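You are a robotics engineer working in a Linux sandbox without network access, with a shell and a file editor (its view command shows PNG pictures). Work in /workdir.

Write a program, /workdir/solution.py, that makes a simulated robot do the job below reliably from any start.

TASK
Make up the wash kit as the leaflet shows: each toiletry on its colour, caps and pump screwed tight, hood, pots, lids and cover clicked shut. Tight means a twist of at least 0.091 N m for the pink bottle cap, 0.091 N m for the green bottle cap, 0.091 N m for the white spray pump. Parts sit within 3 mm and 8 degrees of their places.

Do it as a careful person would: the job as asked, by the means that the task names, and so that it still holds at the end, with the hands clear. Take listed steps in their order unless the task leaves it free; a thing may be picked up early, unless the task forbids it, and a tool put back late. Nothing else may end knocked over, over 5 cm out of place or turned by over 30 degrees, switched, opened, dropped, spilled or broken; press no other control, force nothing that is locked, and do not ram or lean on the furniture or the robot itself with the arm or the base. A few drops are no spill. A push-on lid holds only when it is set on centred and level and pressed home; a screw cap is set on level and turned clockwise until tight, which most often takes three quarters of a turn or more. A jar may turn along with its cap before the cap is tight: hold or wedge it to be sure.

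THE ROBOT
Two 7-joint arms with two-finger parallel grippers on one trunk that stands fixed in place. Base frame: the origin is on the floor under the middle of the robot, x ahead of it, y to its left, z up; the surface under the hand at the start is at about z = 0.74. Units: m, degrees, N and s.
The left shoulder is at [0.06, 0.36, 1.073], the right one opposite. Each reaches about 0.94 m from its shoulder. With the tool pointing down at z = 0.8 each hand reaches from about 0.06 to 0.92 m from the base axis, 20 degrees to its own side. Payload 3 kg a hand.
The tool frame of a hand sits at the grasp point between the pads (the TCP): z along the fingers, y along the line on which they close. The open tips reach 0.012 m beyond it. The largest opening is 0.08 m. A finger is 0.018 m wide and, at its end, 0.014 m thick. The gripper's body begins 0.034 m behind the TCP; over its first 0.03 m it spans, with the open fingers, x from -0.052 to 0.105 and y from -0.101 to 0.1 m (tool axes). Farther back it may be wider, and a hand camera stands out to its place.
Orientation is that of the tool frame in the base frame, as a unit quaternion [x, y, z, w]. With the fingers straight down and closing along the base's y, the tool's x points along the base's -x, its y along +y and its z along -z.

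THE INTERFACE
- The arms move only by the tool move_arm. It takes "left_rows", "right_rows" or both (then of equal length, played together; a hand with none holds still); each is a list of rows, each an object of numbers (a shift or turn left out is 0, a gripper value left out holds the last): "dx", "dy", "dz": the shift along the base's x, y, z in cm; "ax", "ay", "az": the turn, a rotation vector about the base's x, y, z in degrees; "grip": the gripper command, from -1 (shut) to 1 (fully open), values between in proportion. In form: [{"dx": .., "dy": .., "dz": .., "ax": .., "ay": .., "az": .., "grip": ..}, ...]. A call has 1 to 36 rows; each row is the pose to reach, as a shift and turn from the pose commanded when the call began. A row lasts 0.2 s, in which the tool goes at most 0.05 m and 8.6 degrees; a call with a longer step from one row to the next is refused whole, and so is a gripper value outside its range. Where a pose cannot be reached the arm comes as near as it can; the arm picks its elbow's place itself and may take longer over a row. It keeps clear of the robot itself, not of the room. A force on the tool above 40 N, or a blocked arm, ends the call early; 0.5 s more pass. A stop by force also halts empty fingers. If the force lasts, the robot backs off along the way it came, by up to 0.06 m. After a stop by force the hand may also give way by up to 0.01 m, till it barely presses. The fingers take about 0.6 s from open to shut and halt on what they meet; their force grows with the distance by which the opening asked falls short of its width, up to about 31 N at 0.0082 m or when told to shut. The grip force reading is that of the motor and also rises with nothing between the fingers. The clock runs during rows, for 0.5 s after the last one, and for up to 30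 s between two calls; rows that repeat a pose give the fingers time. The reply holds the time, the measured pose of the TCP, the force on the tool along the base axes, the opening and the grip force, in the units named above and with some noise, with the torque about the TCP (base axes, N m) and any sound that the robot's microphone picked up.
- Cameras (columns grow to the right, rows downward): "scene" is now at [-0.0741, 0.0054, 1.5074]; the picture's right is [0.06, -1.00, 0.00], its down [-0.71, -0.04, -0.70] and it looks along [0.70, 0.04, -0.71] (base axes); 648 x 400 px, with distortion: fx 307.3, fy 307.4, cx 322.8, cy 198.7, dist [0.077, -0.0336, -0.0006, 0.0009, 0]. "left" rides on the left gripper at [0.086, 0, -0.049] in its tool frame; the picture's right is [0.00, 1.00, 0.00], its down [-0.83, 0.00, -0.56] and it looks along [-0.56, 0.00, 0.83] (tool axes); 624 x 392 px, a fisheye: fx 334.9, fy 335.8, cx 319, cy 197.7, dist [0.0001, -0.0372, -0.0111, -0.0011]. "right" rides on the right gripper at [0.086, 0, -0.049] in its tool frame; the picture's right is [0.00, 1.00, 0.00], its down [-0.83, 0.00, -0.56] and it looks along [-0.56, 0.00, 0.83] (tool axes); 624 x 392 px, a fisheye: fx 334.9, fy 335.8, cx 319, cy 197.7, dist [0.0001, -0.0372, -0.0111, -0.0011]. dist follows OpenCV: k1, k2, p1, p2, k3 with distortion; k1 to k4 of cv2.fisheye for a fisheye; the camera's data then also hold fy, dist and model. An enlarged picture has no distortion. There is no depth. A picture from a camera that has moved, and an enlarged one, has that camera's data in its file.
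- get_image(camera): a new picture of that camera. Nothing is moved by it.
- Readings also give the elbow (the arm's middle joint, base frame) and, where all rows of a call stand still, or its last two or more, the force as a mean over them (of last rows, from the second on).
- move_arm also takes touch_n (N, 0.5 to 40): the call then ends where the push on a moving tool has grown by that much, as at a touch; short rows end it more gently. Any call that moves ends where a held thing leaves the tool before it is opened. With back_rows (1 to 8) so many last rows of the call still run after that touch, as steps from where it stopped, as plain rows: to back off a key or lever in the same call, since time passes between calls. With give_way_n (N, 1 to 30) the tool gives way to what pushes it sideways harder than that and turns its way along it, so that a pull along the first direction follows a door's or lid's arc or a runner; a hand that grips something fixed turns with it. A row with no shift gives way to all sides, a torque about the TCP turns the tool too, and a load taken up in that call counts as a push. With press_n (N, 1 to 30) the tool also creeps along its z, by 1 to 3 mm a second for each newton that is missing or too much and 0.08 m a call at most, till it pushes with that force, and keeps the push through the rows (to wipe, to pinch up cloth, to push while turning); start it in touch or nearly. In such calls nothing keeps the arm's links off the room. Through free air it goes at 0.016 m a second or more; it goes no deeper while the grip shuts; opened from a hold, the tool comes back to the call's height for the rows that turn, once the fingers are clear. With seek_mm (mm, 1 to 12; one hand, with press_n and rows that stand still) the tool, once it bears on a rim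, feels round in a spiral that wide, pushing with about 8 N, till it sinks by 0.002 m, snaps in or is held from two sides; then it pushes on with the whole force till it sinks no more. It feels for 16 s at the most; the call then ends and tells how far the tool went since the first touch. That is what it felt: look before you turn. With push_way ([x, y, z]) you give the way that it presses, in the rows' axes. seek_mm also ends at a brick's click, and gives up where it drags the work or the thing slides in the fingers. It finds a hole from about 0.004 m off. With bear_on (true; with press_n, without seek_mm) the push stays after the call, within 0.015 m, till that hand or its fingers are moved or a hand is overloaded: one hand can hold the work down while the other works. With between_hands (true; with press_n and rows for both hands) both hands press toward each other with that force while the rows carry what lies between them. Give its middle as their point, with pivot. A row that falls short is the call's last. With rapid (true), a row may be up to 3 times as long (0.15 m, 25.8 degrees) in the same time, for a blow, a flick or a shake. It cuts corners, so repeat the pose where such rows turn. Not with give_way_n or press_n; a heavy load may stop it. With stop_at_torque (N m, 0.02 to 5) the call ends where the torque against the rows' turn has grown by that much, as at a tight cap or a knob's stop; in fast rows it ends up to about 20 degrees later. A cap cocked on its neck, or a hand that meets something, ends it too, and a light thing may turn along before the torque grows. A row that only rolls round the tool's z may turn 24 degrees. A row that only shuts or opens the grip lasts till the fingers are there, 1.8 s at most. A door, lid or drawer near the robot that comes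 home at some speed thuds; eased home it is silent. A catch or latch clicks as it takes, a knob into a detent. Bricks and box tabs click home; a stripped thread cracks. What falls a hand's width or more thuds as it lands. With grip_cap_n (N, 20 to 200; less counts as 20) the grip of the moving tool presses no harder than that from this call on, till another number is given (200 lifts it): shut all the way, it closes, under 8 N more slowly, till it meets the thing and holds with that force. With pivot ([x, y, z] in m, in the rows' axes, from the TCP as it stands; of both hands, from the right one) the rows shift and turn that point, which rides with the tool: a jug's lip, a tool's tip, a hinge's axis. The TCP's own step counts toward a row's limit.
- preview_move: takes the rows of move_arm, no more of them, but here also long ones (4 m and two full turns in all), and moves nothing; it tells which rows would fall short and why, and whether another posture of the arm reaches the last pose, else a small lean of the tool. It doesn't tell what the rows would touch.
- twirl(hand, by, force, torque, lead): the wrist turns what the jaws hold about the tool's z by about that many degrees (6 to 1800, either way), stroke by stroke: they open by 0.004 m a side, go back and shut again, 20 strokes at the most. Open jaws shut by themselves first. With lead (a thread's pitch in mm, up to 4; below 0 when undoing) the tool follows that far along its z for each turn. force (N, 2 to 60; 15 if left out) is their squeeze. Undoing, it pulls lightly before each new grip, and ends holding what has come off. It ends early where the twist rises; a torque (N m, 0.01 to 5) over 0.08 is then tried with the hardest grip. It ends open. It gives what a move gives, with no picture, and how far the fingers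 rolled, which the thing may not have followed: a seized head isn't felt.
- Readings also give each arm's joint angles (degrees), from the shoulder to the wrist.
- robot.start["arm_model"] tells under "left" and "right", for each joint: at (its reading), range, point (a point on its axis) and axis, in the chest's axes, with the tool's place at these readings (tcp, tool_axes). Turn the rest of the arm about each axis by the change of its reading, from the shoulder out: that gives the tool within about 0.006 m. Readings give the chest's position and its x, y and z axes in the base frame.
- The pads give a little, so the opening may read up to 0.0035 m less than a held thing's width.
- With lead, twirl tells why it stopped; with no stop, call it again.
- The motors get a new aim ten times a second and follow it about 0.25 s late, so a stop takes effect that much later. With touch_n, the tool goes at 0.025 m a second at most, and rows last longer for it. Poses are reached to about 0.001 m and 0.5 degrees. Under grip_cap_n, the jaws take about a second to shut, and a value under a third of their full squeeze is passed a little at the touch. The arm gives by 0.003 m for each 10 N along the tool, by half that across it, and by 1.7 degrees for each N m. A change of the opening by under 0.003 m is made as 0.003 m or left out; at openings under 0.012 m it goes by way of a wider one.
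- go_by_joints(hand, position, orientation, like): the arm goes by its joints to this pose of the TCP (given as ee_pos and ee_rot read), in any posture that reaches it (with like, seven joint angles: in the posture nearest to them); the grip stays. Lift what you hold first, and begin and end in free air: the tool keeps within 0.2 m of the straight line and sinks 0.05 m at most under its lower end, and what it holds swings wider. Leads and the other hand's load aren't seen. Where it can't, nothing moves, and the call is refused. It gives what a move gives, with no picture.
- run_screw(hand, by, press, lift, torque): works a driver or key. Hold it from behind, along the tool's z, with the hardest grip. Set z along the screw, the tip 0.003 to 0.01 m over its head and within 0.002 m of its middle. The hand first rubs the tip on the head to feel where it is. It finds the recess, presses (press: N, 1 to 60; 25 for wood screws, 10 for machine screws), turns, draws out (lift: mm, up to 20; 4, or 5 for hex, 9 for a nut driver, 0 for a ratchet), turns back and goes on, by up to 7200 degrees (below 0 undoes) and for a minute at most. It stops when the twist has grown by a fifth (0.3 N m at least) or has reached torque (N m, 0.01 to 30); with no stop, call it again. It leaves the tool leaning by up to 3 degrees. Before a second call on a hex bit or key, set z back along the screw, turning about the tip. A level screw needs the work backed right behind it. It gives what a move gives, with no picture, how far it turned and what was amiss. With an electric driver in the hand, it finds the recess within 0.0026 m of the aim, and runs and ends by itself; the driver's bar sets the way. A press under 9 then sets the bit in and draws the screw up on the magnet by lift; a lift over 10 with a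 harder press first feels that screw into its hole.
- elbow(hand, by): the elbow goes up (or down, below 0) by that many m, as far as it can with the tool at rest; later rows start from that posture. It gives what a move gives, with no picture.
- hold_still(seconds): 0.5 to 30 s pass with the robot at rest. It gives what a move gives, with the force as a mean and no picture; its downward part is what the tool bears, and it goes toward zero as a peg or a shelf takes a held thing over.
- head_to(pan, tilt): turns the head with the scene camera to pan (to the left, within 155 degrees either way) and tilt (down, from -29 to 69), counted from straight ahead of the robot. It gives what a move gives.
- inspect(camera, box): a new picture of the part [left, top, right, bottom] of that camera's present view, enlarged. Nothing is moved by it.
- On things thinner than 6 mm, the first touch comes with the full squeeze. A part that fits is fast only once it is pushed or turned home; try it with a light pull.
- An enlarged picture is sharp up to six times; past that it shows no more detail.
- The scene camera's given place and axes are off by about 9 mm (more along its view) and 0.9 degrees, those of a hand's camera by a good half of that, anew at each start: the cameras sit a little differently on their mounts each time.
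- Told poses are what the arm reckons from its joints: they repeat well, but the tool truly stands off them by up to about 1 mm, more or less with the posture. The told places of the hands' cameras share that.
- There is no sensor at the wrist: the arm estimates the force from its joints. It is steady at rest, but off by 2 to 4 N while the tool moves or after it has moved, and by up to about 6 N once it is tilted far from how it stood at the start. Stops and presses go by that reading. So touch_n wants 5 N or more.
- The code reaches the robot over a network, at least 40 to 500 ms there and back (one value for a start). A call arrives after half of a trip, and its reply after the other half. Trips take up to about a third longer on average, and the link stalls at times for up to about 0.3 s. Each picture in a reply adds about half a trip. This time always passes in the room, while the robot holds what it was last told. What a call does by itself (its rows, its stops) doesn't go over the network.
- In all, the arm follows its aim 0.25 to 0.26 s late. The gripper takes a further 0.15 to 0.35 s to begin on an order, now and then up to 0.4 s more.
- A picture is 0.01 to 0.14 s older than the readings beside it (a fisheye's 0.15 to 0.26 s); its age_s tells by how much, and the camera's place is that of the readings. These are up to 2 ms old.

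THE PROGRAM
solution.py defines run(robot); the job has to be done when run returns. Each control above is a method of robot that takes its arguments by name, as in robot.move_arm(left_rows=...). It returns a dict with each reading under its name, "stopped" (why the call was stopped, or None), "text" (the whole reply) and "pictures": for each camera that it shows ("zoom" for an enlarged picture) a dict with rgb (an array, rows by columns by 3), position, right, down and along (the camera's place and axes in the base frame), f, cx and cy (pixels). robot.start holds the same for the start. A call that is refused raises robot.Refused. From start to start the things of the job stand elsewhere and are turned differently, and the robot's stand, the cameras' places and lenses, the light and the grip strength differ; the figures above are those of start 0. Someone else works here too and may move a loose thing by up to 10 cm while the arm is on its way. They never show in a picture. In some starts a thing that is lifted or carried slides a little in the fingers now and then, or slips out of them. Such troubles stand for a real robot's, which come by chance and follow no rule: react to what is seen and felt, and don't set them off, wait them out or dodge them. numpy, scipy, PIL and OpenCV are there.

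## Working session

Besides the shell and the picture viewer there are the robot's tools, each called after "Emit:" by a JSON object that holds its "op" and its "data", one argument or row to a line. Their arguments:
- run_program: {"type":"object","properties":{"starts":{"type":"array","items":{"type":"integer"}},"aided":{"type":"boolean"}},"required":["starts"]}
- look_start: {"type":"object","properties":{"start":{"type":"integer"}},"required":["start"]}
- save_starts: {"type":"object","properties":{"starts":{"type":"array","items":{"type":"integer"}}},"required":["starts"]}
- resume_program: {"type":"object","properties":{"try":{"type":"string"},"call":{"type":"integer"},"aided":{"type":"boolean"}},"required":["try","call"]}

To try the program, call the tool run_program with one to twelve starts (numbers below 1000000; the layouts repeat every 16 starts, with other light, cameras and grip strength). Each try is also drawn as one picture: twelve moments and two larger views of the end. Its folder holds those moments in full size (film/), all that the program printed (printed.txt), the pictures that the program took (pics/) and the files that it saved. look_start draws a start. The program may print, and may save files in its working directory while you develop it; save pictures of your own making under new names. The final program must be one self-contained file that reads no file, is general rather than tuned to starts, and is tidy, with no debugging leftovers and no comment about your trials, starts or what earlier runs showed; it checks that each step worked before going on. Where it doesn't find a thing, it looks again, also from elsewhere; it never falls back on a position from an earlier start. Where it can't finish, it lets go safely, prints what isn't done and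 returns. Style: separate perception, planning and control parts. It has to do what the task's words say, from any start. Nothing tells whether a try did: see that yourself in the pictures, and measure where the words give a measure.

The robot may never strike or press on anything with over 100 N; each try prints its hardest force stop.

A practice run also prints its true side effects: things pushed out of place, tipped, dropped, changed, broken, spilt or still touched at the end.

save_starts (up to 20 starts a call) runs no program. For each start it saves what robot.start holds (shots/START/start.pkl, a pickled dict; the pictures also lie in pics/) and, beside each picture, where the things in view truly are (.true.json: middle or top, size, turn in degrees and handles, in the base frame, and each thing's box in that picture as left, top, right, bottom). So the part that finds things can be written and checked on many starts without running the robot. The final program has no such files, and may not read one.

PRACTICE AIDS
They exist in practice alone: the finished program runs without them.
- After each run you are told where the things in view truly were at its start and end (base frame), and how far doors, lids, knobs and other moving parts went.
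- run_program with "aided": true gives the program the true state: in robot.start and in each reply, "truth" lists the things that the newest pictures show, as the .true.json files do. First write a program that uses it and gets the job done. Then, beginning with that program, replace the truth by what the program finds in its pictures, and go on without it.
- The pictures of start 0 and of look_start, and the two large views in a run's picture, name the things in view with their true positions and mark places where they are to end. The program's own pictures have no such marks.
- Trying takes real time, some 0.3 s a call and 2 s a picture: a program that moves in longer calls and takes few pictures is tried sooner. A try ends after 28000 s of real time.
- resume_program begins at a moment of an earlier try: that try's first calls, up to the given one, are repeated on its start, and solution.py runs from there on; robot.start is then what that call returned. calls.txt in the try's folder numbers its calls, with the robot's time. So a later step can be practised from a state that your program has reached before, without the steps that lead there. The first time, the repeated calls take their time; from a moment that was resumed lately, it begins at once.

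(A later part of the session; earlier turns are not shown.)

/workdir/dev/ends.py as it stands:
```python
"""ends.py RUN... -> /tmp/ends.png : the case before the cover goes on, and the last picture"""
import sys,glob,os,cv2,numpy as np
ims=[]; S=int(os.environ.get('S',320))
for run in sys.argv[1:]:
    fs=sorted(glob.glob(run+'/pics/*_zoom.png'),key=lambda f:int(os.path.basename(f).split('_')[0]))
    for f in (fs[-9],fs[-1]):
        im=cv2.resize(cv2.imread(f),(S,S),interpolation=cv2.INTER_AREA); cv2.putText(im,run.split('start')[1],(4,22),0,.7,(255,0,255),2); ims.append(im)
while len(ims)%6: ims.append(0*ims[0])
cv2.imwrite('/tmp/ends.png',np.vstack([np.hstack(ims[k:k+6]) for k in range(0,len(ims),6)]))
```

Emit:
{"op": "run_program", "data": {
  "starts": [190,191,192,193,194,195,196,197,198,199,200,201]
}}

```text
start 190: the program ran to its end; ended at 2014 s after 898 calls; force stops 0; side effects: none; picture: runs/067_start190/film.png
truly, at the start (base frame, m): grey wash case middle [0.765, 0.016, 0.752], turned -88.0 degrees; long divider middle [0.882, 0.326, 0.757], turned -71.0 degrees; short divider middle [0.845, 0.313, 0.757], turned -71.0 degrees; short divider middle [0.807, 0.3, 0.757], turned -71.0 degrees; pink travel bottle middle [0.732, 0.158, 0.777], turned -57.0 degrees; white bottle nozzle middle [0.696, -0.14, 0.756], turned -98.0 degrees; green travel bottle middle [0.678, 0.225, 0.777], turned -96.0 degrees; white bottle nozzle middle [0.689, -0.197, 0.756], turned -98.0 degrees; blue spray bottle middle [0.715, 0.29, 0.777], turned -76.0 degrees; orange cream pot middle [0.65, 0.072, 0.753], turned -91.0 degrees; yellow soap holder middle [0.596, 0.164, 0.748], turned -93.0 degrees; small soap cake middle [0.634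, 0.323, 0.75], turned -90.0 degrees; small black tube middle [0.64, 0.428, 0.784], turned -86.0 degrees; pink bottle cap middle [0.612, -0.229, 0.752], turned -127.0 degrees; green bottle cap middle [0.595, -0.168, 0.752], turned -100.0 degrees; white spray pump middle [0.678, -0.275, 0.795], turned -98.0 degrees
truly, at the end (base frame, m): grey wash case middle [0.671, -0.002, 0.752], turned -90.0 degrees; long divider middle [0.671, -0.002, 0.753], turned -90.0 degrees; short divider middle [0.671, 0.025, 0.753], turned 0.0 degrees; short divider middle [0.671, -0.029, 0.753], turned 0.0 degrees; pink travel bottle middle [0.698, 0.052, 0.781], turned -91.0 degrees; white bottle nozzle middle [0.698, 0.052, 0.819], turned -104.0 degrees; green travel bottle middle [0.698, -0.002, 0.781], turned -91.0 degrees; white bottle nozzle middle [0.698, -0.001, 0.819], turned -16.0 degrees; blue spray bottle middle [0.698, -0.056, 0.781], turned -90.0 degrees; orange cream pot middle [0.645, 0.052, 0.757], turned -108.0 degrees; yellow soap holder middle [0.643, -0.002, 0.752], turned -91.0 degrees; small soap cake middle [0.643, -0.003, 0.758], turned 2.0 degrees; small black tube middle [0.644, -0.057, 0.788], turned -90.0 degrees; pink bottle cap middle [0.698, 0.052, 0.819], turned -116.0 degrees; green bottle cap middle [0.698, -0.002, 0.819], turned -100.0 degrees; white spray pump middle [0.698, -0.056, 0.796], turned -107.0 degrees
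Setback: there is no way to move the second short divider.
The wash kit is made up.

start 191: the program ran to its end; ended at 2911 s after 1118 calls; force stops 0; side effects: wk plug0 on the floor; picture: runs/067_start191/film.png
truly, at the start (base frame, m): grey wash case middle [0.692, 0.013, 0.752], turned -96.0 degrees; long divider middle [0.891, 0.308, 0.757], turned -96.0 degrees; short divider middle [0.852, 0.312, 0.757], turned -96.0 degrees; short divider middle [0.812, 0.316, 0.757], turned -96.0 degrees; pink travel bottle middle [0.707, 0.165, 0.777], turned -67.0 degrees; white bottle nozzle middle [0.688, -0.259, 0.756], turned -96.0 degrees; green travel bottle middle [0.665, 0.245, 0.777], turned -93.0 degrees; white bottle nozzle middle [0.682, -0.317, 0.756], turned -96.0 degrees; blue spray bottle middle [0.657, 0.321, 0.777], turned -82.0 degrees; orange cream pot middle [0.551, 0.03, 0.753], turned -96.0 degrees; yellow soap holder middle [0.603, 0.206, 0.748], turned -83.0 degrees; small soap cake middle [0.557, 0.333, 0.75], turned -108.0 degrees; small black tube middle [0.568, 0.393, 0.784], turned -76.0 degrees; pink bottle cap middle [0.659, -0.181, 0.752], turned -103.0 degrees; green bottle cap middle [0.584, -0.205, 0.752], turned -106.0 degrees; white spray pump middle [0.674, -0.394, 0.795], turned -96.0 degrees
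truly, at the end (base frame, m): grey wash case middle [0.672, 0.0, 0.752], turned -90.0 degrees; long divider middle [0.672, 0.0, 0.753], turned -90.0 degrees; short divider middle [0.671, 0.026, 0.753], turned 0.0 degrees; short divider middle [0.671, -0.027, 0.753], turned 0.0 degrees; pink travel bottle middle [0.699, 0.054, 0.781], turned -89.0 degrees; white bottle nozzle middle [0.402, -0.802, 0.009], turned -83.0 degrees; green travel bottle middle [0.699, 0.001, 0.781], turned -92.0 degrees; white bottle nozzle middle [0.699, 0.001, 0.819], turned -105.0 degrees; blue spray bottle middle [0.7, -0.054, 0.781], turned -89.0 degrees; orange cream pot middle [0.551, 0.03, 0.753], turned -96.0 degrees; yellow soap holder middle [0.603, 0.206, 0.748], turned -83.0 degrees; small soap cake middle [0.557, 0.333, 0.75], turned -108.0 degrees; small black tube middle [0.568, 0.393, 0.784], turned -76.0 degrees; pink bottle cap middle [0.659, -0.181, 0.752], turned -103.0 degrees; green bottle cap middle [0.584, -0.205, 0.752], turned -106.0 degrees; white spray pump middle [0.7, -0.054, 0.796], turned -88.0 degrees
Setback: there is no way to move the second short divider.
Setback: the first nozzle has slipped out of the fingers.
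Setback: the left hand fell short.
Setback: the first nozzle is not where it was.
Setback: the first nozzle is nowhere to be seen.
Setback: the first nozzle is not where it was.
Setback: the first nozzle is nowhere to be seen.
Setback: the first nozzle is not where it was.
Setback: the right hand fell short.
Setback: the right hand fell short.
Setback: the right hand fell short.
Setback: the right hand fell short.
Setback: the first nozzle is not where it was.
Setback: the first nozzle is nowhere to be seen.
Setback: the first nozzle is not where it was.
Setback: the first nozzle is not where it was.
Setback: the first nozzle is not where it was.
Setback: the first nozzle is nowhere to be seen.
Setback: the first nozzle is not where it was.
Stopped: the first nozzle is not where it was.
Not done: first nozzle, pink cap, green cap, hood, soap holder, orange pot, tube, soap, purple pot, soap lid, pot lid, cover.

start 192: the program ran to its end; ended at 1972 s after 920 calls; force stops 0; side effects: none; picture: runs/067_start192/film.png
truly, at the start (base frame, m): grey wash case middle [0.72, -0.003, 0.752], turned -55.0 degrees; long divider middle [0.888, 0.297, 0.757], turned -117.0 degrees; short divider middle [0.853, 0.316, 0.757], turned -117.0 degrees; short divider middle [0.817, 0.334, 0.757], turned -117.0 degrees; pink travel bottle middle [0.567, 0.065, 0.777], turned -73.0 degrees; white bottle nozzle middle [0.681, -0.214, 0.756], turned -85.0 degrees; green travel bottle middle [0.789, 0.15, 0.777], turned -55.0 degrees; white bottle nozzle middle [0.686, -0.272, 0.756], turned -85.0 degrees; blue spray bottle middle [0.665, 0.259, 0.777], turned -74.0 degrees; orange cream pot middle [0.679, 0.166, 0.753], turned -98.0 degrees; yellow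 soap holder middle [0.592, 0.154, 0.748], turned -71.0 degrees; small soap cake middle [0.564, 0.346, 0.75], turned -91.0 degrees; small black tube middle [0.552, 0.409, 0.784], turned -63.0 degrees; pink bottle cap middle [0.62, -0.215, 0.752], turned -86.0 degrees; green bottle cap middle [0.627, -0.144, 0.752], turned -59.0 degrees; white spray pump middle [0.693, -0.35, 0.795], turned -85.0 degrees
truly, at the end (base frame, m): grey wash case middle [0.673, 0.0, 0.752], turned -91.0 degrees; long divider middle [0.673, 0.0, 0.753], turned -91.0 degrees; short divider middle [0.673, 0.027, 0.753], turned 179.0 degrees; short divider middle [0.672, -0.027, 0.753], turned 179.0 degrees; pink travel bottle middle [0.701, 0.053, 0.781], turned -93.0 degrees; white bottle nozzle middle [0.702, 0.052, 0.819], turned -100.0 degrees; green travel bottle middle [0.7, 0.0, 0.781], turned -90.0 degrees; white bottle nozzle middle [0.7, 0.0, 0.819], turned -97.0 degrees; blue spray bottle middle [0.699, -0.055, 0.781], turned -93.0 degrees; orange cream pot middle [0.647, 0.054, 0.757], turned -101.0 degrees; yellow soap holder middle [0.645, 0.0, 0.752], turned -92.0 degrees; small soap cake middle [0.644, -0.001, 0.758], turned 0.0 degrees; small black tube middle [0.645, -0.053, 0.788], turned -92.0 degrees; pink bottle cap middle [0.701, 0.053, 0.819], turned -74.0 degrees; green bottle cap middle [0.7, 0.0, 0.819], turned -59.0 degrees; white spray pump middle [0.699, -0.055, 0.796], turned -96.0 degrees
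Setback: the soap holder has slipped out of the fingers.
The wash kit is made up.

start 193: the program ran to its end; ended at 1790 s after 851 calls; force stops 0; side effects: none; picture: runs/067_start193/film.png
truly, at the start (base frame, m): grey wash case middle [0.697, -0.019, 0.752], turned -86.0 degrees; long divider middle [0.896, 0.296, 0.757], turned -93.0 degrees; short divider middle [0.856, 0.298, 0.757], turned -93.0 degrees; short divider middle [0.816, 0.3, 0.757], turned -93.0 degrees; pink travel bottle middle [0.802, 0.049, 0.777], turned -90.0 degrees; white bottle nozzle middle [0.677, -0.212, 0.756], turned -84.0 degrees; green travel bottle middle [0.831, 0.147, 0.777], turned -74.0 degrees; white bottle nozzle middle [0.684, -0.269, 0.756], turned -84.0 degrees; blue spray bottle middle [0.726, 0.236, 0.777], turned -83.0 degrees; orange cream pot middle [0.636, 0.144, 0.753], turned -81.0 degrees; yellow soap holder middle [0.558, 0.181, 0.748], turned -90.0 degrees; small soap cake middle [0.67, 0.232, 0.75], turned -96.0 degrees; small black tube middle [0.715, 0.45, 0.784], turned -74.0 degrees; pink bottle cap middle [0.585, -0.107, 0.752], turned -128.0 degrees; green bottle cap middle [0.566, -0.177, 0.752], turned -75.0 degrees; white spray pump middle [0.692, -0.347, 0.795], turned -84.0 degrees
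truly, at the end (base frame, m): grey wash case middle [0.672, 0.001, 0.752], turned -90.0 degrees; long divider middle [0.672, 0.002, 0.753], turned -90.0 degrees; short divider middle [0.672, 0.028, 0.753], turned 0.0 degrees; short divider middle [0.672, -0.026, 0.753], turned 0.0 degrees; pink travel bottle middle [0.7, 0.056, 0.781], turned -91.0 degrees; white bottle nozzle middle [0.7, 0.055, 0.819], turned -82.0 degrees; green travel bottle middle [0.699, 0.002, 0.781], turned -91.0 degrees; white bottle nozzle middle [0.699, 0.001, 0.819], turned -16.0 degrees; blue spray bottle middle [0.699, -0.053, 0.781], turned -89.0 degrees; orange cream pot middle [0.645, 0.055, 0.757], turned -82.0 degrees; yellow soap holder middle [0.644, 0.0, 0.752], turned -90.0 degrees; small soap cake middle [0.645, -0.001, 0.758], turned -6.0 degrees; small black tube middle [0.646, -0.053, 0.788], turned -90.0 degrees; pink bottle cap middle [0.7, 0.056, 0.819], turned -132.0 degrees; green bottle cap middle [0.699, 0.002, 0.819], turned -79.0 degrees; white spray pump middle [0.699, -0.053, 0.796], turned -92.0 degrees
The wash kit is made up.

start 194: the program ran to its end; ended at 1596 s after 844 calls; force stops 0; side effects: none; picture: runs/067_start194/film.png
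truly, at the start (base frame, m): grey wash case middle [0.689, 0.006, 0.752], turned -99.0 degrees; long divider middle [0.852, 0.287, 0.757], turned -94.0 degrees; short divider middle [0.812, 0.29, 0.757], turned -94.0 degrees; short divider middle [0.772, 0.293, 0.757], turned -94.0 degrees; pink travel bottle middle [0.728, 0.141, 0.777], turned -83.0 degrees; white bottle nozzle middle [0.722, -0.203, 0.756], turned -105.0 degrees; green travel bottle middle [0.676, 0.212, 0.777], turned -51.0 degrees; white bottle nozzle middle [0.707, -0.259, 0.756], turned -105.0 degrees; blue spray bottle middle [0.679, 0.327, 0.777], turned -93.0 degrees; orange cream pot middle [0.573, 0.167, 0.753], turned -96.0 degrees; yellow soap holder middle [0.573, 0.247, 0.748], turned -81.0 degrees; small soap cake middle [0.601, 0.347, 0.75], turned -92.0 degrees; small black tube middle [0.603, 0.417, 0.784], turned -91.0 degrees; pink bottle cap middle [0.553, -0.208, 0.752], turned -61.0 degrees; green bottle cap middle [0.611, -0.168, 0.752], turned -57.0 degrees; white spray pump middle [0.686, -0.335, 0.795], turned -105.0 degrees
truly, at the end (base frame, m): grey wash case middle [0.673, 0.003, 0.752], turned -90.0 degrees; long divider middle [0.673, 0.003, 0.753], turned -91.0 degrees; short divider middle [0.673, 0.03, 0.753], turned 0.0 degrees; short divider middle [0.672, -0.024, 0.753], turned 0.0 degrees; pink travel bottle middle [0.7, 0.058, 0.781], turned -91.0 degrees; white bottle nozzle middle [0.7, 0.058, 0.819], turned -109.0 degrees; green travel bottle middle [0.701, 0.003, 0.781], turned -89.0 degrees; white bottle nozzle middle [0.701, 0.002, 0.819], turned -108.0 degrees; blue spray bottle middle [0.699, -0.051, 0.781], turned -91.0 degrees; orange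 cream pot middle [0.645, 0.057, 0.757], turned -96.0 degrees; yellow soap holder middle [0.645, 0.003, 0.752], turned -90.0 degrees; small soap cake middle [0.647, 0.002, 0.758], turned 179.0 degrees; small black tube middle [0.646, -0.05, 0.788], turned -90.0 degrees; pink bottle cap middle [0.7, 0.058, 0.819], turned -62.0 degrees; green bottle cap middle [0.701, 0.003, 0.819], turned -57.0 degrees; white spray pump middle [0.699, -0.051, 0.796], turned -105.0 degrees
The wash kit is made up.

start 195: the program ran to its end; ended at 1825 s after 898 calls; force stops 0; side effects: none; picture: runs/067_start195/film.png
truly, at the start (base frame, m): grey wash case middle [0.706, -0.019, 0.752], turned -95.0 degrees; long divider middle [0.852, 0.275, 0.757], turned -85.0 degrees; short divider middle [0.812, 0.271, 0.757], turned -85.0 degrees; short divider middle [0.772, 0.267, 0.757], turned -85.0 degrees; pink travel bottle middle [0.825, 0.11, 0.777], turned -104.0 degrees; white bottle nozzle middle [0.711, -0.228, 0.756], turned -99.0 degrees; green travel bottle middle [0.702, 0.155, 0.777], turned -119.0 degrees; white bottle nozzle middle [0.702, -0.286, 0.756], turned -99.0 degrees; blue spray bottle middle [0.684, 0.319, 0.777], turned -84.0 degrees; orange cream pot middle [0.579, 0.126, 0.753], turned -107.0 degrees; yellow soap holder middle [0.693, 0.244, 0.748], turned -106.0 degrees; small soap cake middle [0.601, 0.325, 0.75], turned -108.0 degrees; small black tube middle [0.571, 0.391, 0.784], turned -86.0 degrees; pink bottle cap middle [0.704, -0.159, 0.752], turned -87.0 degrees; green bottle cap middle [0.634, -0.142, 0.752], turned -81.0 degrees; white spray pump middle [0.69, -0.363, 0.795], turned -99.0 degrees
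truly, at the end (base frame, m): grey wash case middle [0.674, -0.002, 0.752], turned -90.0 degrees; long divider middle [0.674, -0.002, 0.753], turned -90.0 degrees; short divider middle [0.674, 0.025, 0.753], turned 0.0 degrees; short divider middle [0.673, -0.029, 0.753], turned 0.0 degrees; pink travel bottle middle [0.702, 0.052, 0.781], turned -90.0 degrees; white bottle nozzle middle [0.702, 0.052, 0.819], turned -105.0 degrees; green travel bottle middle [0.7, -0.002, 0.781], turned -90.0 degrees; white bottle nozzle middle [0.7, -0.001, 0.819], turned -111.0 degrees; blue spray bottle middle [0.701, -0.057, 0.781], turned -91.0 degrees; orange cream pot middle [0.647, 0.052, 0.757], turned -108.0 degrees; yellow soap holder middle [0.648, -0.002, 0.752], turned 179.0 degrees; small soap cake middle [0.647, -0.002, 0.758], turned 178.0 degrees; small black tube middle [0.646, -0.056, 0.788], turned -90.0 degrees; pink bottle cap middle [0.702, 0.052, 0.819], turned -102.0 degrees; green bottle cap middle [0.7, -0.002, 0.819], turned -82.0 degrees; white spray pump middle [0.701, -0.057, 0.796], turned -103.0 degrees
Setback: there is no way to move the cover.
The wash kit is made up.

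start 196: the program ran to its end; ended at 1664 s after 879 calls; force stops 0; side effects: none; picture: runs/067_start196/film.png
truly, at the start (base frame, m): grey wash case middle [0.754, 0.012, 0.752], turned -81.0 degrees; long divider middle [0.854, 0.326, 0.757], turned -98.0 degrees; short divider middle [0.814, 0.331, 0.757], turned -98.0 degrees; short divider middle [0.775, 0.337, 0.757], turned -98.0 degrees; pink travel bottle middle [0.685, 0.146, 0.777], turned -105.0 degrees; white bottle nozzle middle [0.668, -0.227, 0.756], turned -76.0 degrees; green travel bottle middle [0.791, 0.166, 0.777], turned -101.0 degrees; white bottle nozzle middle [0.682, -0.283, 0.756], turned -76.0 degrees; blue spray bottle middle [0.705, 0.263, 0.777], turned -100.0 degrees; orange cream pot middle [0.64, 0.074, 0.753], turned -87.0 degrees; yellow soap holder middle [0.602, 0.223, 0.748], turned -60.0 degrees; small soap cake middle [0.646, 0.334, 0.75], turned -89.0 degrees; small black tube middle [0.551, 0.385, 0.784], turned -71.0 degrees; pink bottle cap middle [0.556, -0.131, 0.752], turned -84.0 degrees; green bottle cap middle [0.564, -0.026, 0.752], turned -78.0 degrees; white spray pump middle [0.701, -0.358, 0.795], turned -76.0 degrees
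truly, at the end (base frame, m): grey wash case middle [0.673, 0.004, 0.752], turned -91.0 degrees; long divider middle [0.673, 0.004, 0.753], turned -90.0 degrees; short divider middle [0.672, 0.031, 0.753], turned -1.0 degrees; short divider middle [0.672, -0.023, 0.753], turned -1.0 degrees; pink travel bottle middle [0.7, 0.058, 0.781], turned -91.0 degrees; white bottle nozzle middle [0.7, 0.058, 0.819], turned -74.0 degrees; green travel bottle middle [0.699, 0.004, 0.781], turned -89.0 degrees; white bottle nozzle middle [0.699, 0.004, 0.819], turned -13.0 degrees; blue spray bottle middle [0.699, -0.05, 0.781], turned -92.0 degrees; orange cream pot middle [0.646, 0.058, 0.757], turned -60.0 degrees; yellow soap holder middle [0.645, 0.005, 0.752], turned -91.0 degrees; small soap cake middle [0.644, 0.005, 0.758], turned 3.0 degrees; small black tube middle [0.646, -0.049, 0.788], turned -92.0 degrees; pink bottle cap middle [0.7, 0.058, 0.819], turned -84.0 degrees; green bottle cap middle [0.699, 0.004, 0.819], turned -73.0 degrees; white spray pump middle [0.699, -0.05, 0.796], turned -76.0 degrees
The wash kit is made up.

start 197: the program ran to its end; ended at 1824 s after 945 calls; force stops 0; side effects: none; picture: runs/067_start197/film.png
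truly, at the start (base frame, m): grey wash case middle [0.754, 0.005, 0.752], turned -94.0 degrees; long divider middle [0.854, 0.261, 0.757], turned -94.0 degrees; short divider middle [0.814, 0.264, 0.757], turned -94.0 degrees; short divider middle [0.774, 0.266, 0.757], turned -94.0 degrees; pink travel bottle middle [0.638, 0.065, 0.777], turned -109.0 degrees; white bottle nozzle middle [0.684, -0.207, 0.756], turned -85.0 degrees; green travel bottle middle [0.706, 0.239, 0.777], turned -96.0 degrees; white bottle nozzle middle [0.689, -0.265, 0.756], turned -85.0 degrees; blue spray bottle middle [0.691, 0.332, 0.777], turned -96.0 degrees; orange cream pot middle [0.669, 0.157, 0.753], turned -104.0 degrees; yellow soap holder middle [0.591, 0.235, 0.748], turned -97.0 degrees; small soap cake middle [0.579, 0.325, 0.75], turned -73.0 degrees; small black tube middle [0.657, 0.463, 0.784], turned -43.0 degrees; pink bottle cap middle [0.553, -0.251, 0.752], turned -105.0 degrees; green bottle cap middle [0.638, -0.038, 0.752], turned -87.0 degrees; white spray pump middle [0.696, -0.343, 0.795], turned -85.0 degrees
truly, at the end (base frame, m): grey wash case middle [0.674, 0.003, 0.752], turned -90.0 degrees; long divider middle [0.674, 0.004, 0.753], turned -91.0 degrees; short divider middle [0.673, 0.03, 0.753], turned -1.0 degrees; short divider middle [0.673, -0.023, 0.753], turned 0.0 degrees; pink travel bottle middle [0.702, 0.057, 0.781], turned -91.0 degrees; white bottle nozzle middle [0.701, 0.057, 0.819], turned -84.0 degrees; green travel bottle middle [0.702, 0.004, 0.781], turned -91.0 degrees; white bottle nozzle middle [0.702, 0.004, 0.819], turned -43.0 degrees; blue spray bottle middle [0.701, -0.051, 0.781], turned -90.0 degrees;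 orange cream pot middle [0.647, 0.058, 0.757], turned -149.0 degrees; yellow soap holder middle [0.647, 0.004, 0.752], turned -90.0 degrees; small soap cake middle [0.646, 0.003, 0.758], turned -178.0 degrees; small black tube middle [0.646, -0.051, 0.788], turned -91.0 degrees; pink bottle cap middle [0.702, 0.057, 0.819], turned -89.0 degrees; green bottle cap middle [0.702, 0.004, 0.819], turned -91.0 degrees; white spray pump middle [0.701, -0.051, 0.796], turned -90.0 degrees
Setback: the green cap has slipped out of the fingers.
Setback: the second nozzle has slipped out of the fingers.
The wash kit is made up.

start 198: the program ran to its end; ended at 1824 s after 855 calls; force stops 0; side effects: none; picture: runs/067_start198/film.png
truly, at the start (base frame, m): grey wash case middle [0.756, -0.02, 0.752], turned -72.0 degrees; long divider middle [0.864, 0.257, 0.757], turned -92.0 degrees; short divider middle [0.824, 0.258, 0.757], turned -92.0 degrees; short divider middle [0.784, 0.259, 0.757], turned -92.0 degrees; pink travel bottle middle [0.696, 0.131, 0.777], turned -94.0 degrees; white bottle nozzle middle [0.692, -0.228, 0.756], turned -93.0 degrees; green travel bottle middle [0.69, 0.219, 0.777], turned -82.0 degrees; white bottle nozzle middle [0.688, -0.286, 0.756], turned -93.0 degrees; blue spray bottle middle [0.667, 0.313, 0.777], turned -66.0 degrees; orange cream pot middle [0.563, 0.069, 0.753], turned -84.0 degrees; yellow soap holder middle [0.553, 0.258, 0.748], turned -88.0 degrees; small soap cake middle [0.559, 0.352, 0.75], turned -96.0 degrees; small black tube middle [0.614, 0.399, 0.784], turned -71.0 degrees; pink bottle cap middle [0.559, -0.218, 0.752], turned -129.0 degrees; green bottle cap middle [0.631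, -0.158, 0.752], turned -99.0 degrees; white spray pump middle [0.684, -0.364, 0.795], turned -93.0 degrees
truly, at the end (base frame, m): grey wash case middle [0.672, 0.001, 0.752], turned -91.0 degrees; long divider middle [0.672, 0.001, 0.753], turned -91.0 degrees; short divider middle [0.672, 0.028, 0.753], turned -1.0 degrees; short divider middle [0.671, -0.027, 0.753], turned -1.0 degrees; pink travel bottle middle [0.7, 0.055, 0.781], turned -92.0 degrees; white bottle nozzle middle [0.7, 0.055, 0.819], turned -85.0 degrees; green travel bottle middle [0.699, 0.001, 0.781], turned -91.0 degrees; white bottle nozzle middle [0.699, 0.001, 0.819], turned -116.0 degrees; blue spray bottle middle [0.698, -0.054, 0.781], turned -92.0 degrees; orange cream pot middle [0.645, 0.054, 0.757], turned -85.0 degrees; yellow soap holder middle [0.644, 0.0, 0.752], turned -91.0 degrees; small soap cake middle [0.645, -0.001, 0.758], turned 179.0 degrees; small black tube middle [0.644, -0.052, 0.788], turned -90.0 degrees; pink bottle cap middle [0.7, 0.055, 0.819], turned -146.0 degrees; green bottle cap middle [0.699, 0.001, 0.819], turned -101.0 degrees; white spray pump middle [0.698, -0.054, 0.796], turned -94.0 degrees
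Setback: there is no way to move the soap lid.
The wash kit is made up.

start 199: the program ran to its end; ended at 1572 s after 857 calls; force stops 0; side effects: none; picture: runs/067_start199/film.png
truly, at the start (base frame, m): grey wash case middle [0.696, 0.001, 0.752], turned -109.0 degrees; long divider middle [0.885, 0.318, 0.757], turned -101.0 degrees; short divider middle [0.845, 0.325, 0.757], turned -101.0 degrees; short divider middle [0.806, 0.332, 0.757], turned -101.0 degrees; pink travel bottle middle [0.686, 0.164, 0.777], turned -79.0 degrees; white bottle nozzle middle [0.733, -0.159, 0.756], turned -105.0 degrees; green travel bottle middle [0.714, 0.246, 0.777], turned -102.0 degrees; white bottle nozzle middle [0.718, -0.215, 0.756], turned -105.0 degrees; blue spray bottle middle [0.673, 0.31, 0.777], turned -103.0 degrees; orange cream pot middle [0.569, 0.103, 0.753], turned -102.0 degrees; yellow soap holder middle [0.59, 0.214, 0.748], turned -93.0 degrees; small soap cake middle [0.579, 0.324, 0.75], turned -85.0 degrees; small black tube middle [0.642, 0.459, 0.784], turned -90.0 degrees; pink bottle cap middle [0.596, -0.227, 0.752], turned -55.0 degrees; green bottle cap middle [0.616, -0.16, 0.752], turned -88.0 degrees; white spray pump middle [0.697, -0.29, 0.795], turned -105.0 degrees
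truly, at the end (base frame, m): grey wash case middle [0.674, 0.004, 0.752], turned -91.0 degrees; long divider middle [0.674, 0.004, 0.753], turned -91.0 degrees; short divider middle [0.674, 0.031, 0.753], turned -1.0 degrees; short divider middle [0.673, -0.023, 0.753], turned -1.0 degrees; pink travel bottle middle [0.702, 0.057, 0.781], turned -93.0 degrees; white bottle nozzle middle [0.702, 0.057, 0.819], turned -127.0 degrees; green travel bottle middle [0.701, 0.004, 0.781], turned -92.0 degrees; white bottle nozzle middle [0.701, 0.004, 0.819], turned -116.0 degrees; blue spray bottle middle [0.7, -0.051, 0.781], turned -91.0 degrees; orange cream pot middle [0.647, 0.058, 0.757], turned -102.0 degrees; yellow soap holder middle [0.645, 0.004, 0.752], turned -91.0 degrees; small soap cake middle [0.646, 0.005, 0.758], turned -4.0 degrees; small black tube middle [0.647, -0.05, 0.788], turned -91.0 degrees; pink bottle cap middle [0.702, 0.057, 0.819], turned -49.0 degrees; green bottle cap middle [0.701, 0.004, 0.819], turned -91.0 degrees; white spray pump middle [0.7, -0.051, 0.796], turned -107.0 degrees
The wash kit is made up.

start 200: the program ran to its end; ended at 1929 s after 929 calls; force stops 0; side effects: none; picture: runs/067_start200/film.png
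truly, at the start (base frame, m): grey wash case middle [0.698, 0.003, 0.752], turned -103.0 degrees; long divider middle [0.902, 0.158, 0.757], turned -89.0 degrees; short divider middle [0.862, 0.157, 0.757], turned -89.0 degrees; short divider middle [0.822, 0.157, 0.757], turned -89.0 degrees; pink travel bottle middle [0.576, 0.06, 0.777], turned -56.0 degrees; white bottle nozzle middle [0.677, -0.235, 0.756], turned -93.0 degrees; green travel bottle middle [0.743, 0.202, 0.777], turned -92.0 degrees; white bottle nozzle middle [0.675, -0.293, 0.756], turned -93.0 degrees; blue spray bottle middle [0.689, 0.329, 0.777], turned -103.0 degrees; orange cream pot middle [0.622, 0.168, 0.753], turned -86.0 degrees; yellow soap holder middle [0.592, 0.262, 0.748], turned -54.0 degrees; small soap cake middle [0.696, 0.27, 0.75], turned -100.0 degrees; small black tube middle [0.569, 0.416, 0.784], turned -97.0 degrees; pink bottle cap middle [0.651, -0.135, 0.752], turned -73.0 degrees; green bottle cap middle [0.564, -0.044, 0.752], turned -59.0 degrees; white spray pump middle [0.671, -0.37, 0.795], turned -93.0 degrees
truly, at the end (base frame, m): grey wash case middle [0.653, -0.016, 0.752], turned -90.0 degrees; long divider middle [0.653, -0.016, 0.753], turned -90.0 degrees; short divider middle [0.652, 0.011, 0.753], turned 0.0 degrees; short divider middle [0.652, -0.043, 0.753], turned 0.0 degrees; pink travel bottle middle [0.68, 0.038, 0.781], turned -91.0 degrees; white bottle nozzle middle [0.68, 0.038, 0.819], turned -92.0 degrees; green travel bottle middle [0.68, -0.016, 0.781], turned -91.0 degrees; white bottle nozzle middle [0.68, -0.016, 0.819], turned -15.0 degrees; blue spray bottle middle [0.679, -0.07, 0.781], turned -89.0 degrees; orange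 cream pot middle [0.626, 0.038, 0.757], turned -118.0 degrees; yellow soap holder middle [0.624, -0.015, 0.752], turned -90.0 degrees; small soap cake middle [0.623, -0.014, 0.758], turned 0.0 degrees; small black tube middle [0.626, -0.07, 0.788], turned -90.0 degrees; pink bottle cap middle [0.68, 0.038, 0.819], turned -29.0 degrees; green bottle cap middle [0.68, -0.016, 0.819], turned -79.0 degrees; white spray pump middle [0.679, -0.07, 0.796], turned -86.0 degrees
Setback: there is no way to move the soap lid.
Setback: there is no way to move the soap lid.
The wash kit is made up.

start 201: the program ran to its end; ended at 1522 s after 821 calls; force stops 0; side effects: none; picture: runs/067_start201/film.png
truly, at the start (base frame, m): grey wash case middle [0.775, -0.003, 0.752], turned -63.0 degrees; long divider middle [0.838, 0.251, 0.757], turned -85.0 degrees; short divider middle [0.798, 0.248, 0.757], turned -85.0 degrees; short divider middle [0.758, 0.245, 0.757], turned -85.0 degrees; pink travel bottle middle [0.584, 0.042, 0.777], turned -77.0 degrees; white bottle nozzle middle [0.731, -0.268, 0.756], turned -92.0 degrees; green travel bottle middle [0.671, 0.179, 0.777], turned -94.0 degrees; white bottle nozzle middle [0.729, -0.326, 0.756], turned -92.0 degrees; blue spray bottle middle [0.683, 0.268, 0.777], turned -72.0 degrees; orange cream pot middle [0.586, 0.127, 0.753], turned -118.0 degrees; yellow soap holder middle [0.592, 0.217, 0.748], turned -93.0 degrees; small soap cake middle [0.581, 0.309, 0.75], turned -71.0 degrees; small black tube middle [0.611, 0.451, 0.784], turned -84.0 degrees; pink bottle cap middle [0.671, -0.153, 0.752], turned -119.0 degrees; green bottle cap middle [0.573, -0.15, 0.752], turned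 -69.0 degrees; white spray pump middle [0.726, -0.404, 0.795], turned -92.0 degrees
truly, at the end (base frame, m): grey wash case middle [0.673, 0.001, 0.752], turned -91.0 degrees; long divider middle [0.673, 0.001, 0.753], turned -91.0 degrees; short divider middle [0.673, 0.028, 0.753], turned -1.0 degrees; short divider middle [0.672, -0.026, 0.753], turned -1.0 degrees; pink travel bottle middle [0.7, 0.055, 0.781], turned -91.0 degrees; white bottle nozzle middle [0.7, 0.055, 0.819], turned -95.0 degrees; green travel bottle middle [0.7, 0.0, 0.781], turned -91.0 degrees; white bottle nozzle middle [0.7, 0.0, 0.819], turned -126.0 degrees; blue spray bottle middle [0.698, -0.052, 0.781], turned -89.0 degrees; orange cream pot middle [0.646, 0.055, 0.757], turned -120.0 degrees; yellow soap holder middle [0.647, 0.001, 0.752], turned -90.0 degrees; small soap cake middle [0.647, 0.001, 0.758], turned 0.0 degrees; small black tube middle [0.644, -0.053, 0.788], turned -90.0 degrees; pink bottle cap middle [0.7, 0.055, 0.819], turned -121.0 degrees; green bottle cap middle [0.7, 0.0, 0.819], turned -69.0 degrees; white spray pump middle [0.698, -0.052, 0.796], turned -92.0 degrees
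The wash kit is made up.
```

```bash
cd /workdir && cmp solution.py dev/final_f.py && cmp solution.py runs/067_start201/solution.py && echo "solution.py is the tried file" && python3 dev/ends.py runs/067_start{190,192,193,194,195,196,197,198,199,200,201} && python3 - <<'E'
import numpy as np
# true end poses of run 067: case (x, y, turn), then pink, green, blue, orange, holder, soap, tube as (x, y, turn)
T={190:[(671,-2,-90),(698,52,-91),(698,-2,-91),(698,-56,-90),(645,52,None),(643,-2,-91),(643,-3,2),(644,-57,-90)],
192:[(673,0,-91),(701,53,-93),(700,0,-90),(699,-55,-93),(647,54,None),(645,0,-92),(644,-1,0),(645,-53,-92)],
193:[(672,1,-90),(700,56,-91),(699,2,-91),(699,-53,-89),(645,55,None),(644,0,-90),(645,-1,-6),(646,-53,-90)],
194:[(673,3,-90),(700,58,-91),(701,3,-89),(699,-51,-91),(645,57,None),(645,3,-90),(647,2,179),(646,-50,-90)],
195:[(674,-2,-90),(702,52,-90),(700,-2,-90),(701,-57,-91),(647,52,None),(648,-2,179),(647,-2,178),(646,-56,-90)],
196:[(673,4,-91),(700,58,-91),(699,4,-89),(699,-50,-92),(646,58,None),(645,5,-91),(644,5,3),(646,-49,-92)],
197:[(674,3,-90),(702,57,-91),(702,4,-91),(701,-51,-90),(647,58,None),(647,4,-90),(646,3,-178),(646,-51,-91)],
198:[(672,1,-91),(700,55,-92),(699,1,-91),(698,-54,-92),(645,54,None),(644,0,-91),(645,-1,179),(644,-52,-90)],
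199:[(674,4,-91),(702,57,-93),(701,4,-92),(700,-51,-91),(647,58,None),(645,4,-91),(646,5,-4),(647,-50,-91)],
200:[(653,-16,-90),(680,38,-91),(680,-16,-91),(679,-70,-89),(626,38,None),(624,-15,-90),(623,-14,0),(626,-70,-90)],
201:[(673,1,-91),(700,55,-91),(700,0,-91),(698,-52,-89),(646,55,None),(647,1,-90),(647,1,0),(644,-53,-90)]}
names='pink green blue orange holder soap tube'.split(); cells=[(-54,27),(0,27),(54,27),(-54,-27),(0,-27),(0,-27),(54,-27)]
for s,(c,*ps) in T.items():
    a=np.radians(c[2]); R=np.array([[np.cos(a),np.sin(a)],[-np.sin(a),np.cos(a)]])
    d=[np.linalg.norm(R@(np.array(p[:2])-c[:2])-k) for p,k in zip(ps,cells)]
    t=[0 if p[2] is None else abs((p[2]-c[2]+45)%90-45) for p in ps]
    print(s,'worst offset %.1f mm (%s), worst turn %d deg (%s)'%(max(d),names[np.argmax(d)],max(t),names[np.argmax(t)]))
E
```

```text
solution.py is the tried file
190 worst offset 1.4 mm (soap), worst turn 2 deg (soap)
192 worst offset 2.5 mm (soap), worst turn 2 deg (pink)
193 worst offset 2.0 mm (soap), worst turn 6 deg (soap)
194 worst offset 1.4 mm (soap), worst turn 1 deg (pink)
195 worst offset 1.0 mm (pink), worst turn 2 deg (soap)
196 worst offset 2.1 mm (soap), worst turn 4 deg (soap)
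197 worst offset 1.4 mm (green), worst turn 2 deg (soap)
198 worst offset 2.5 mm (soap), worst turn 1 deg (pink)
199 worst offset 2.1 mm (holder), worst turn 3 deg (soap)
200 worst offset 3.6 mm (soap), worst turn 1 deg (pink)
201 worst offset 1.8 mm (blue), worst turn 2 deg (blue)
```

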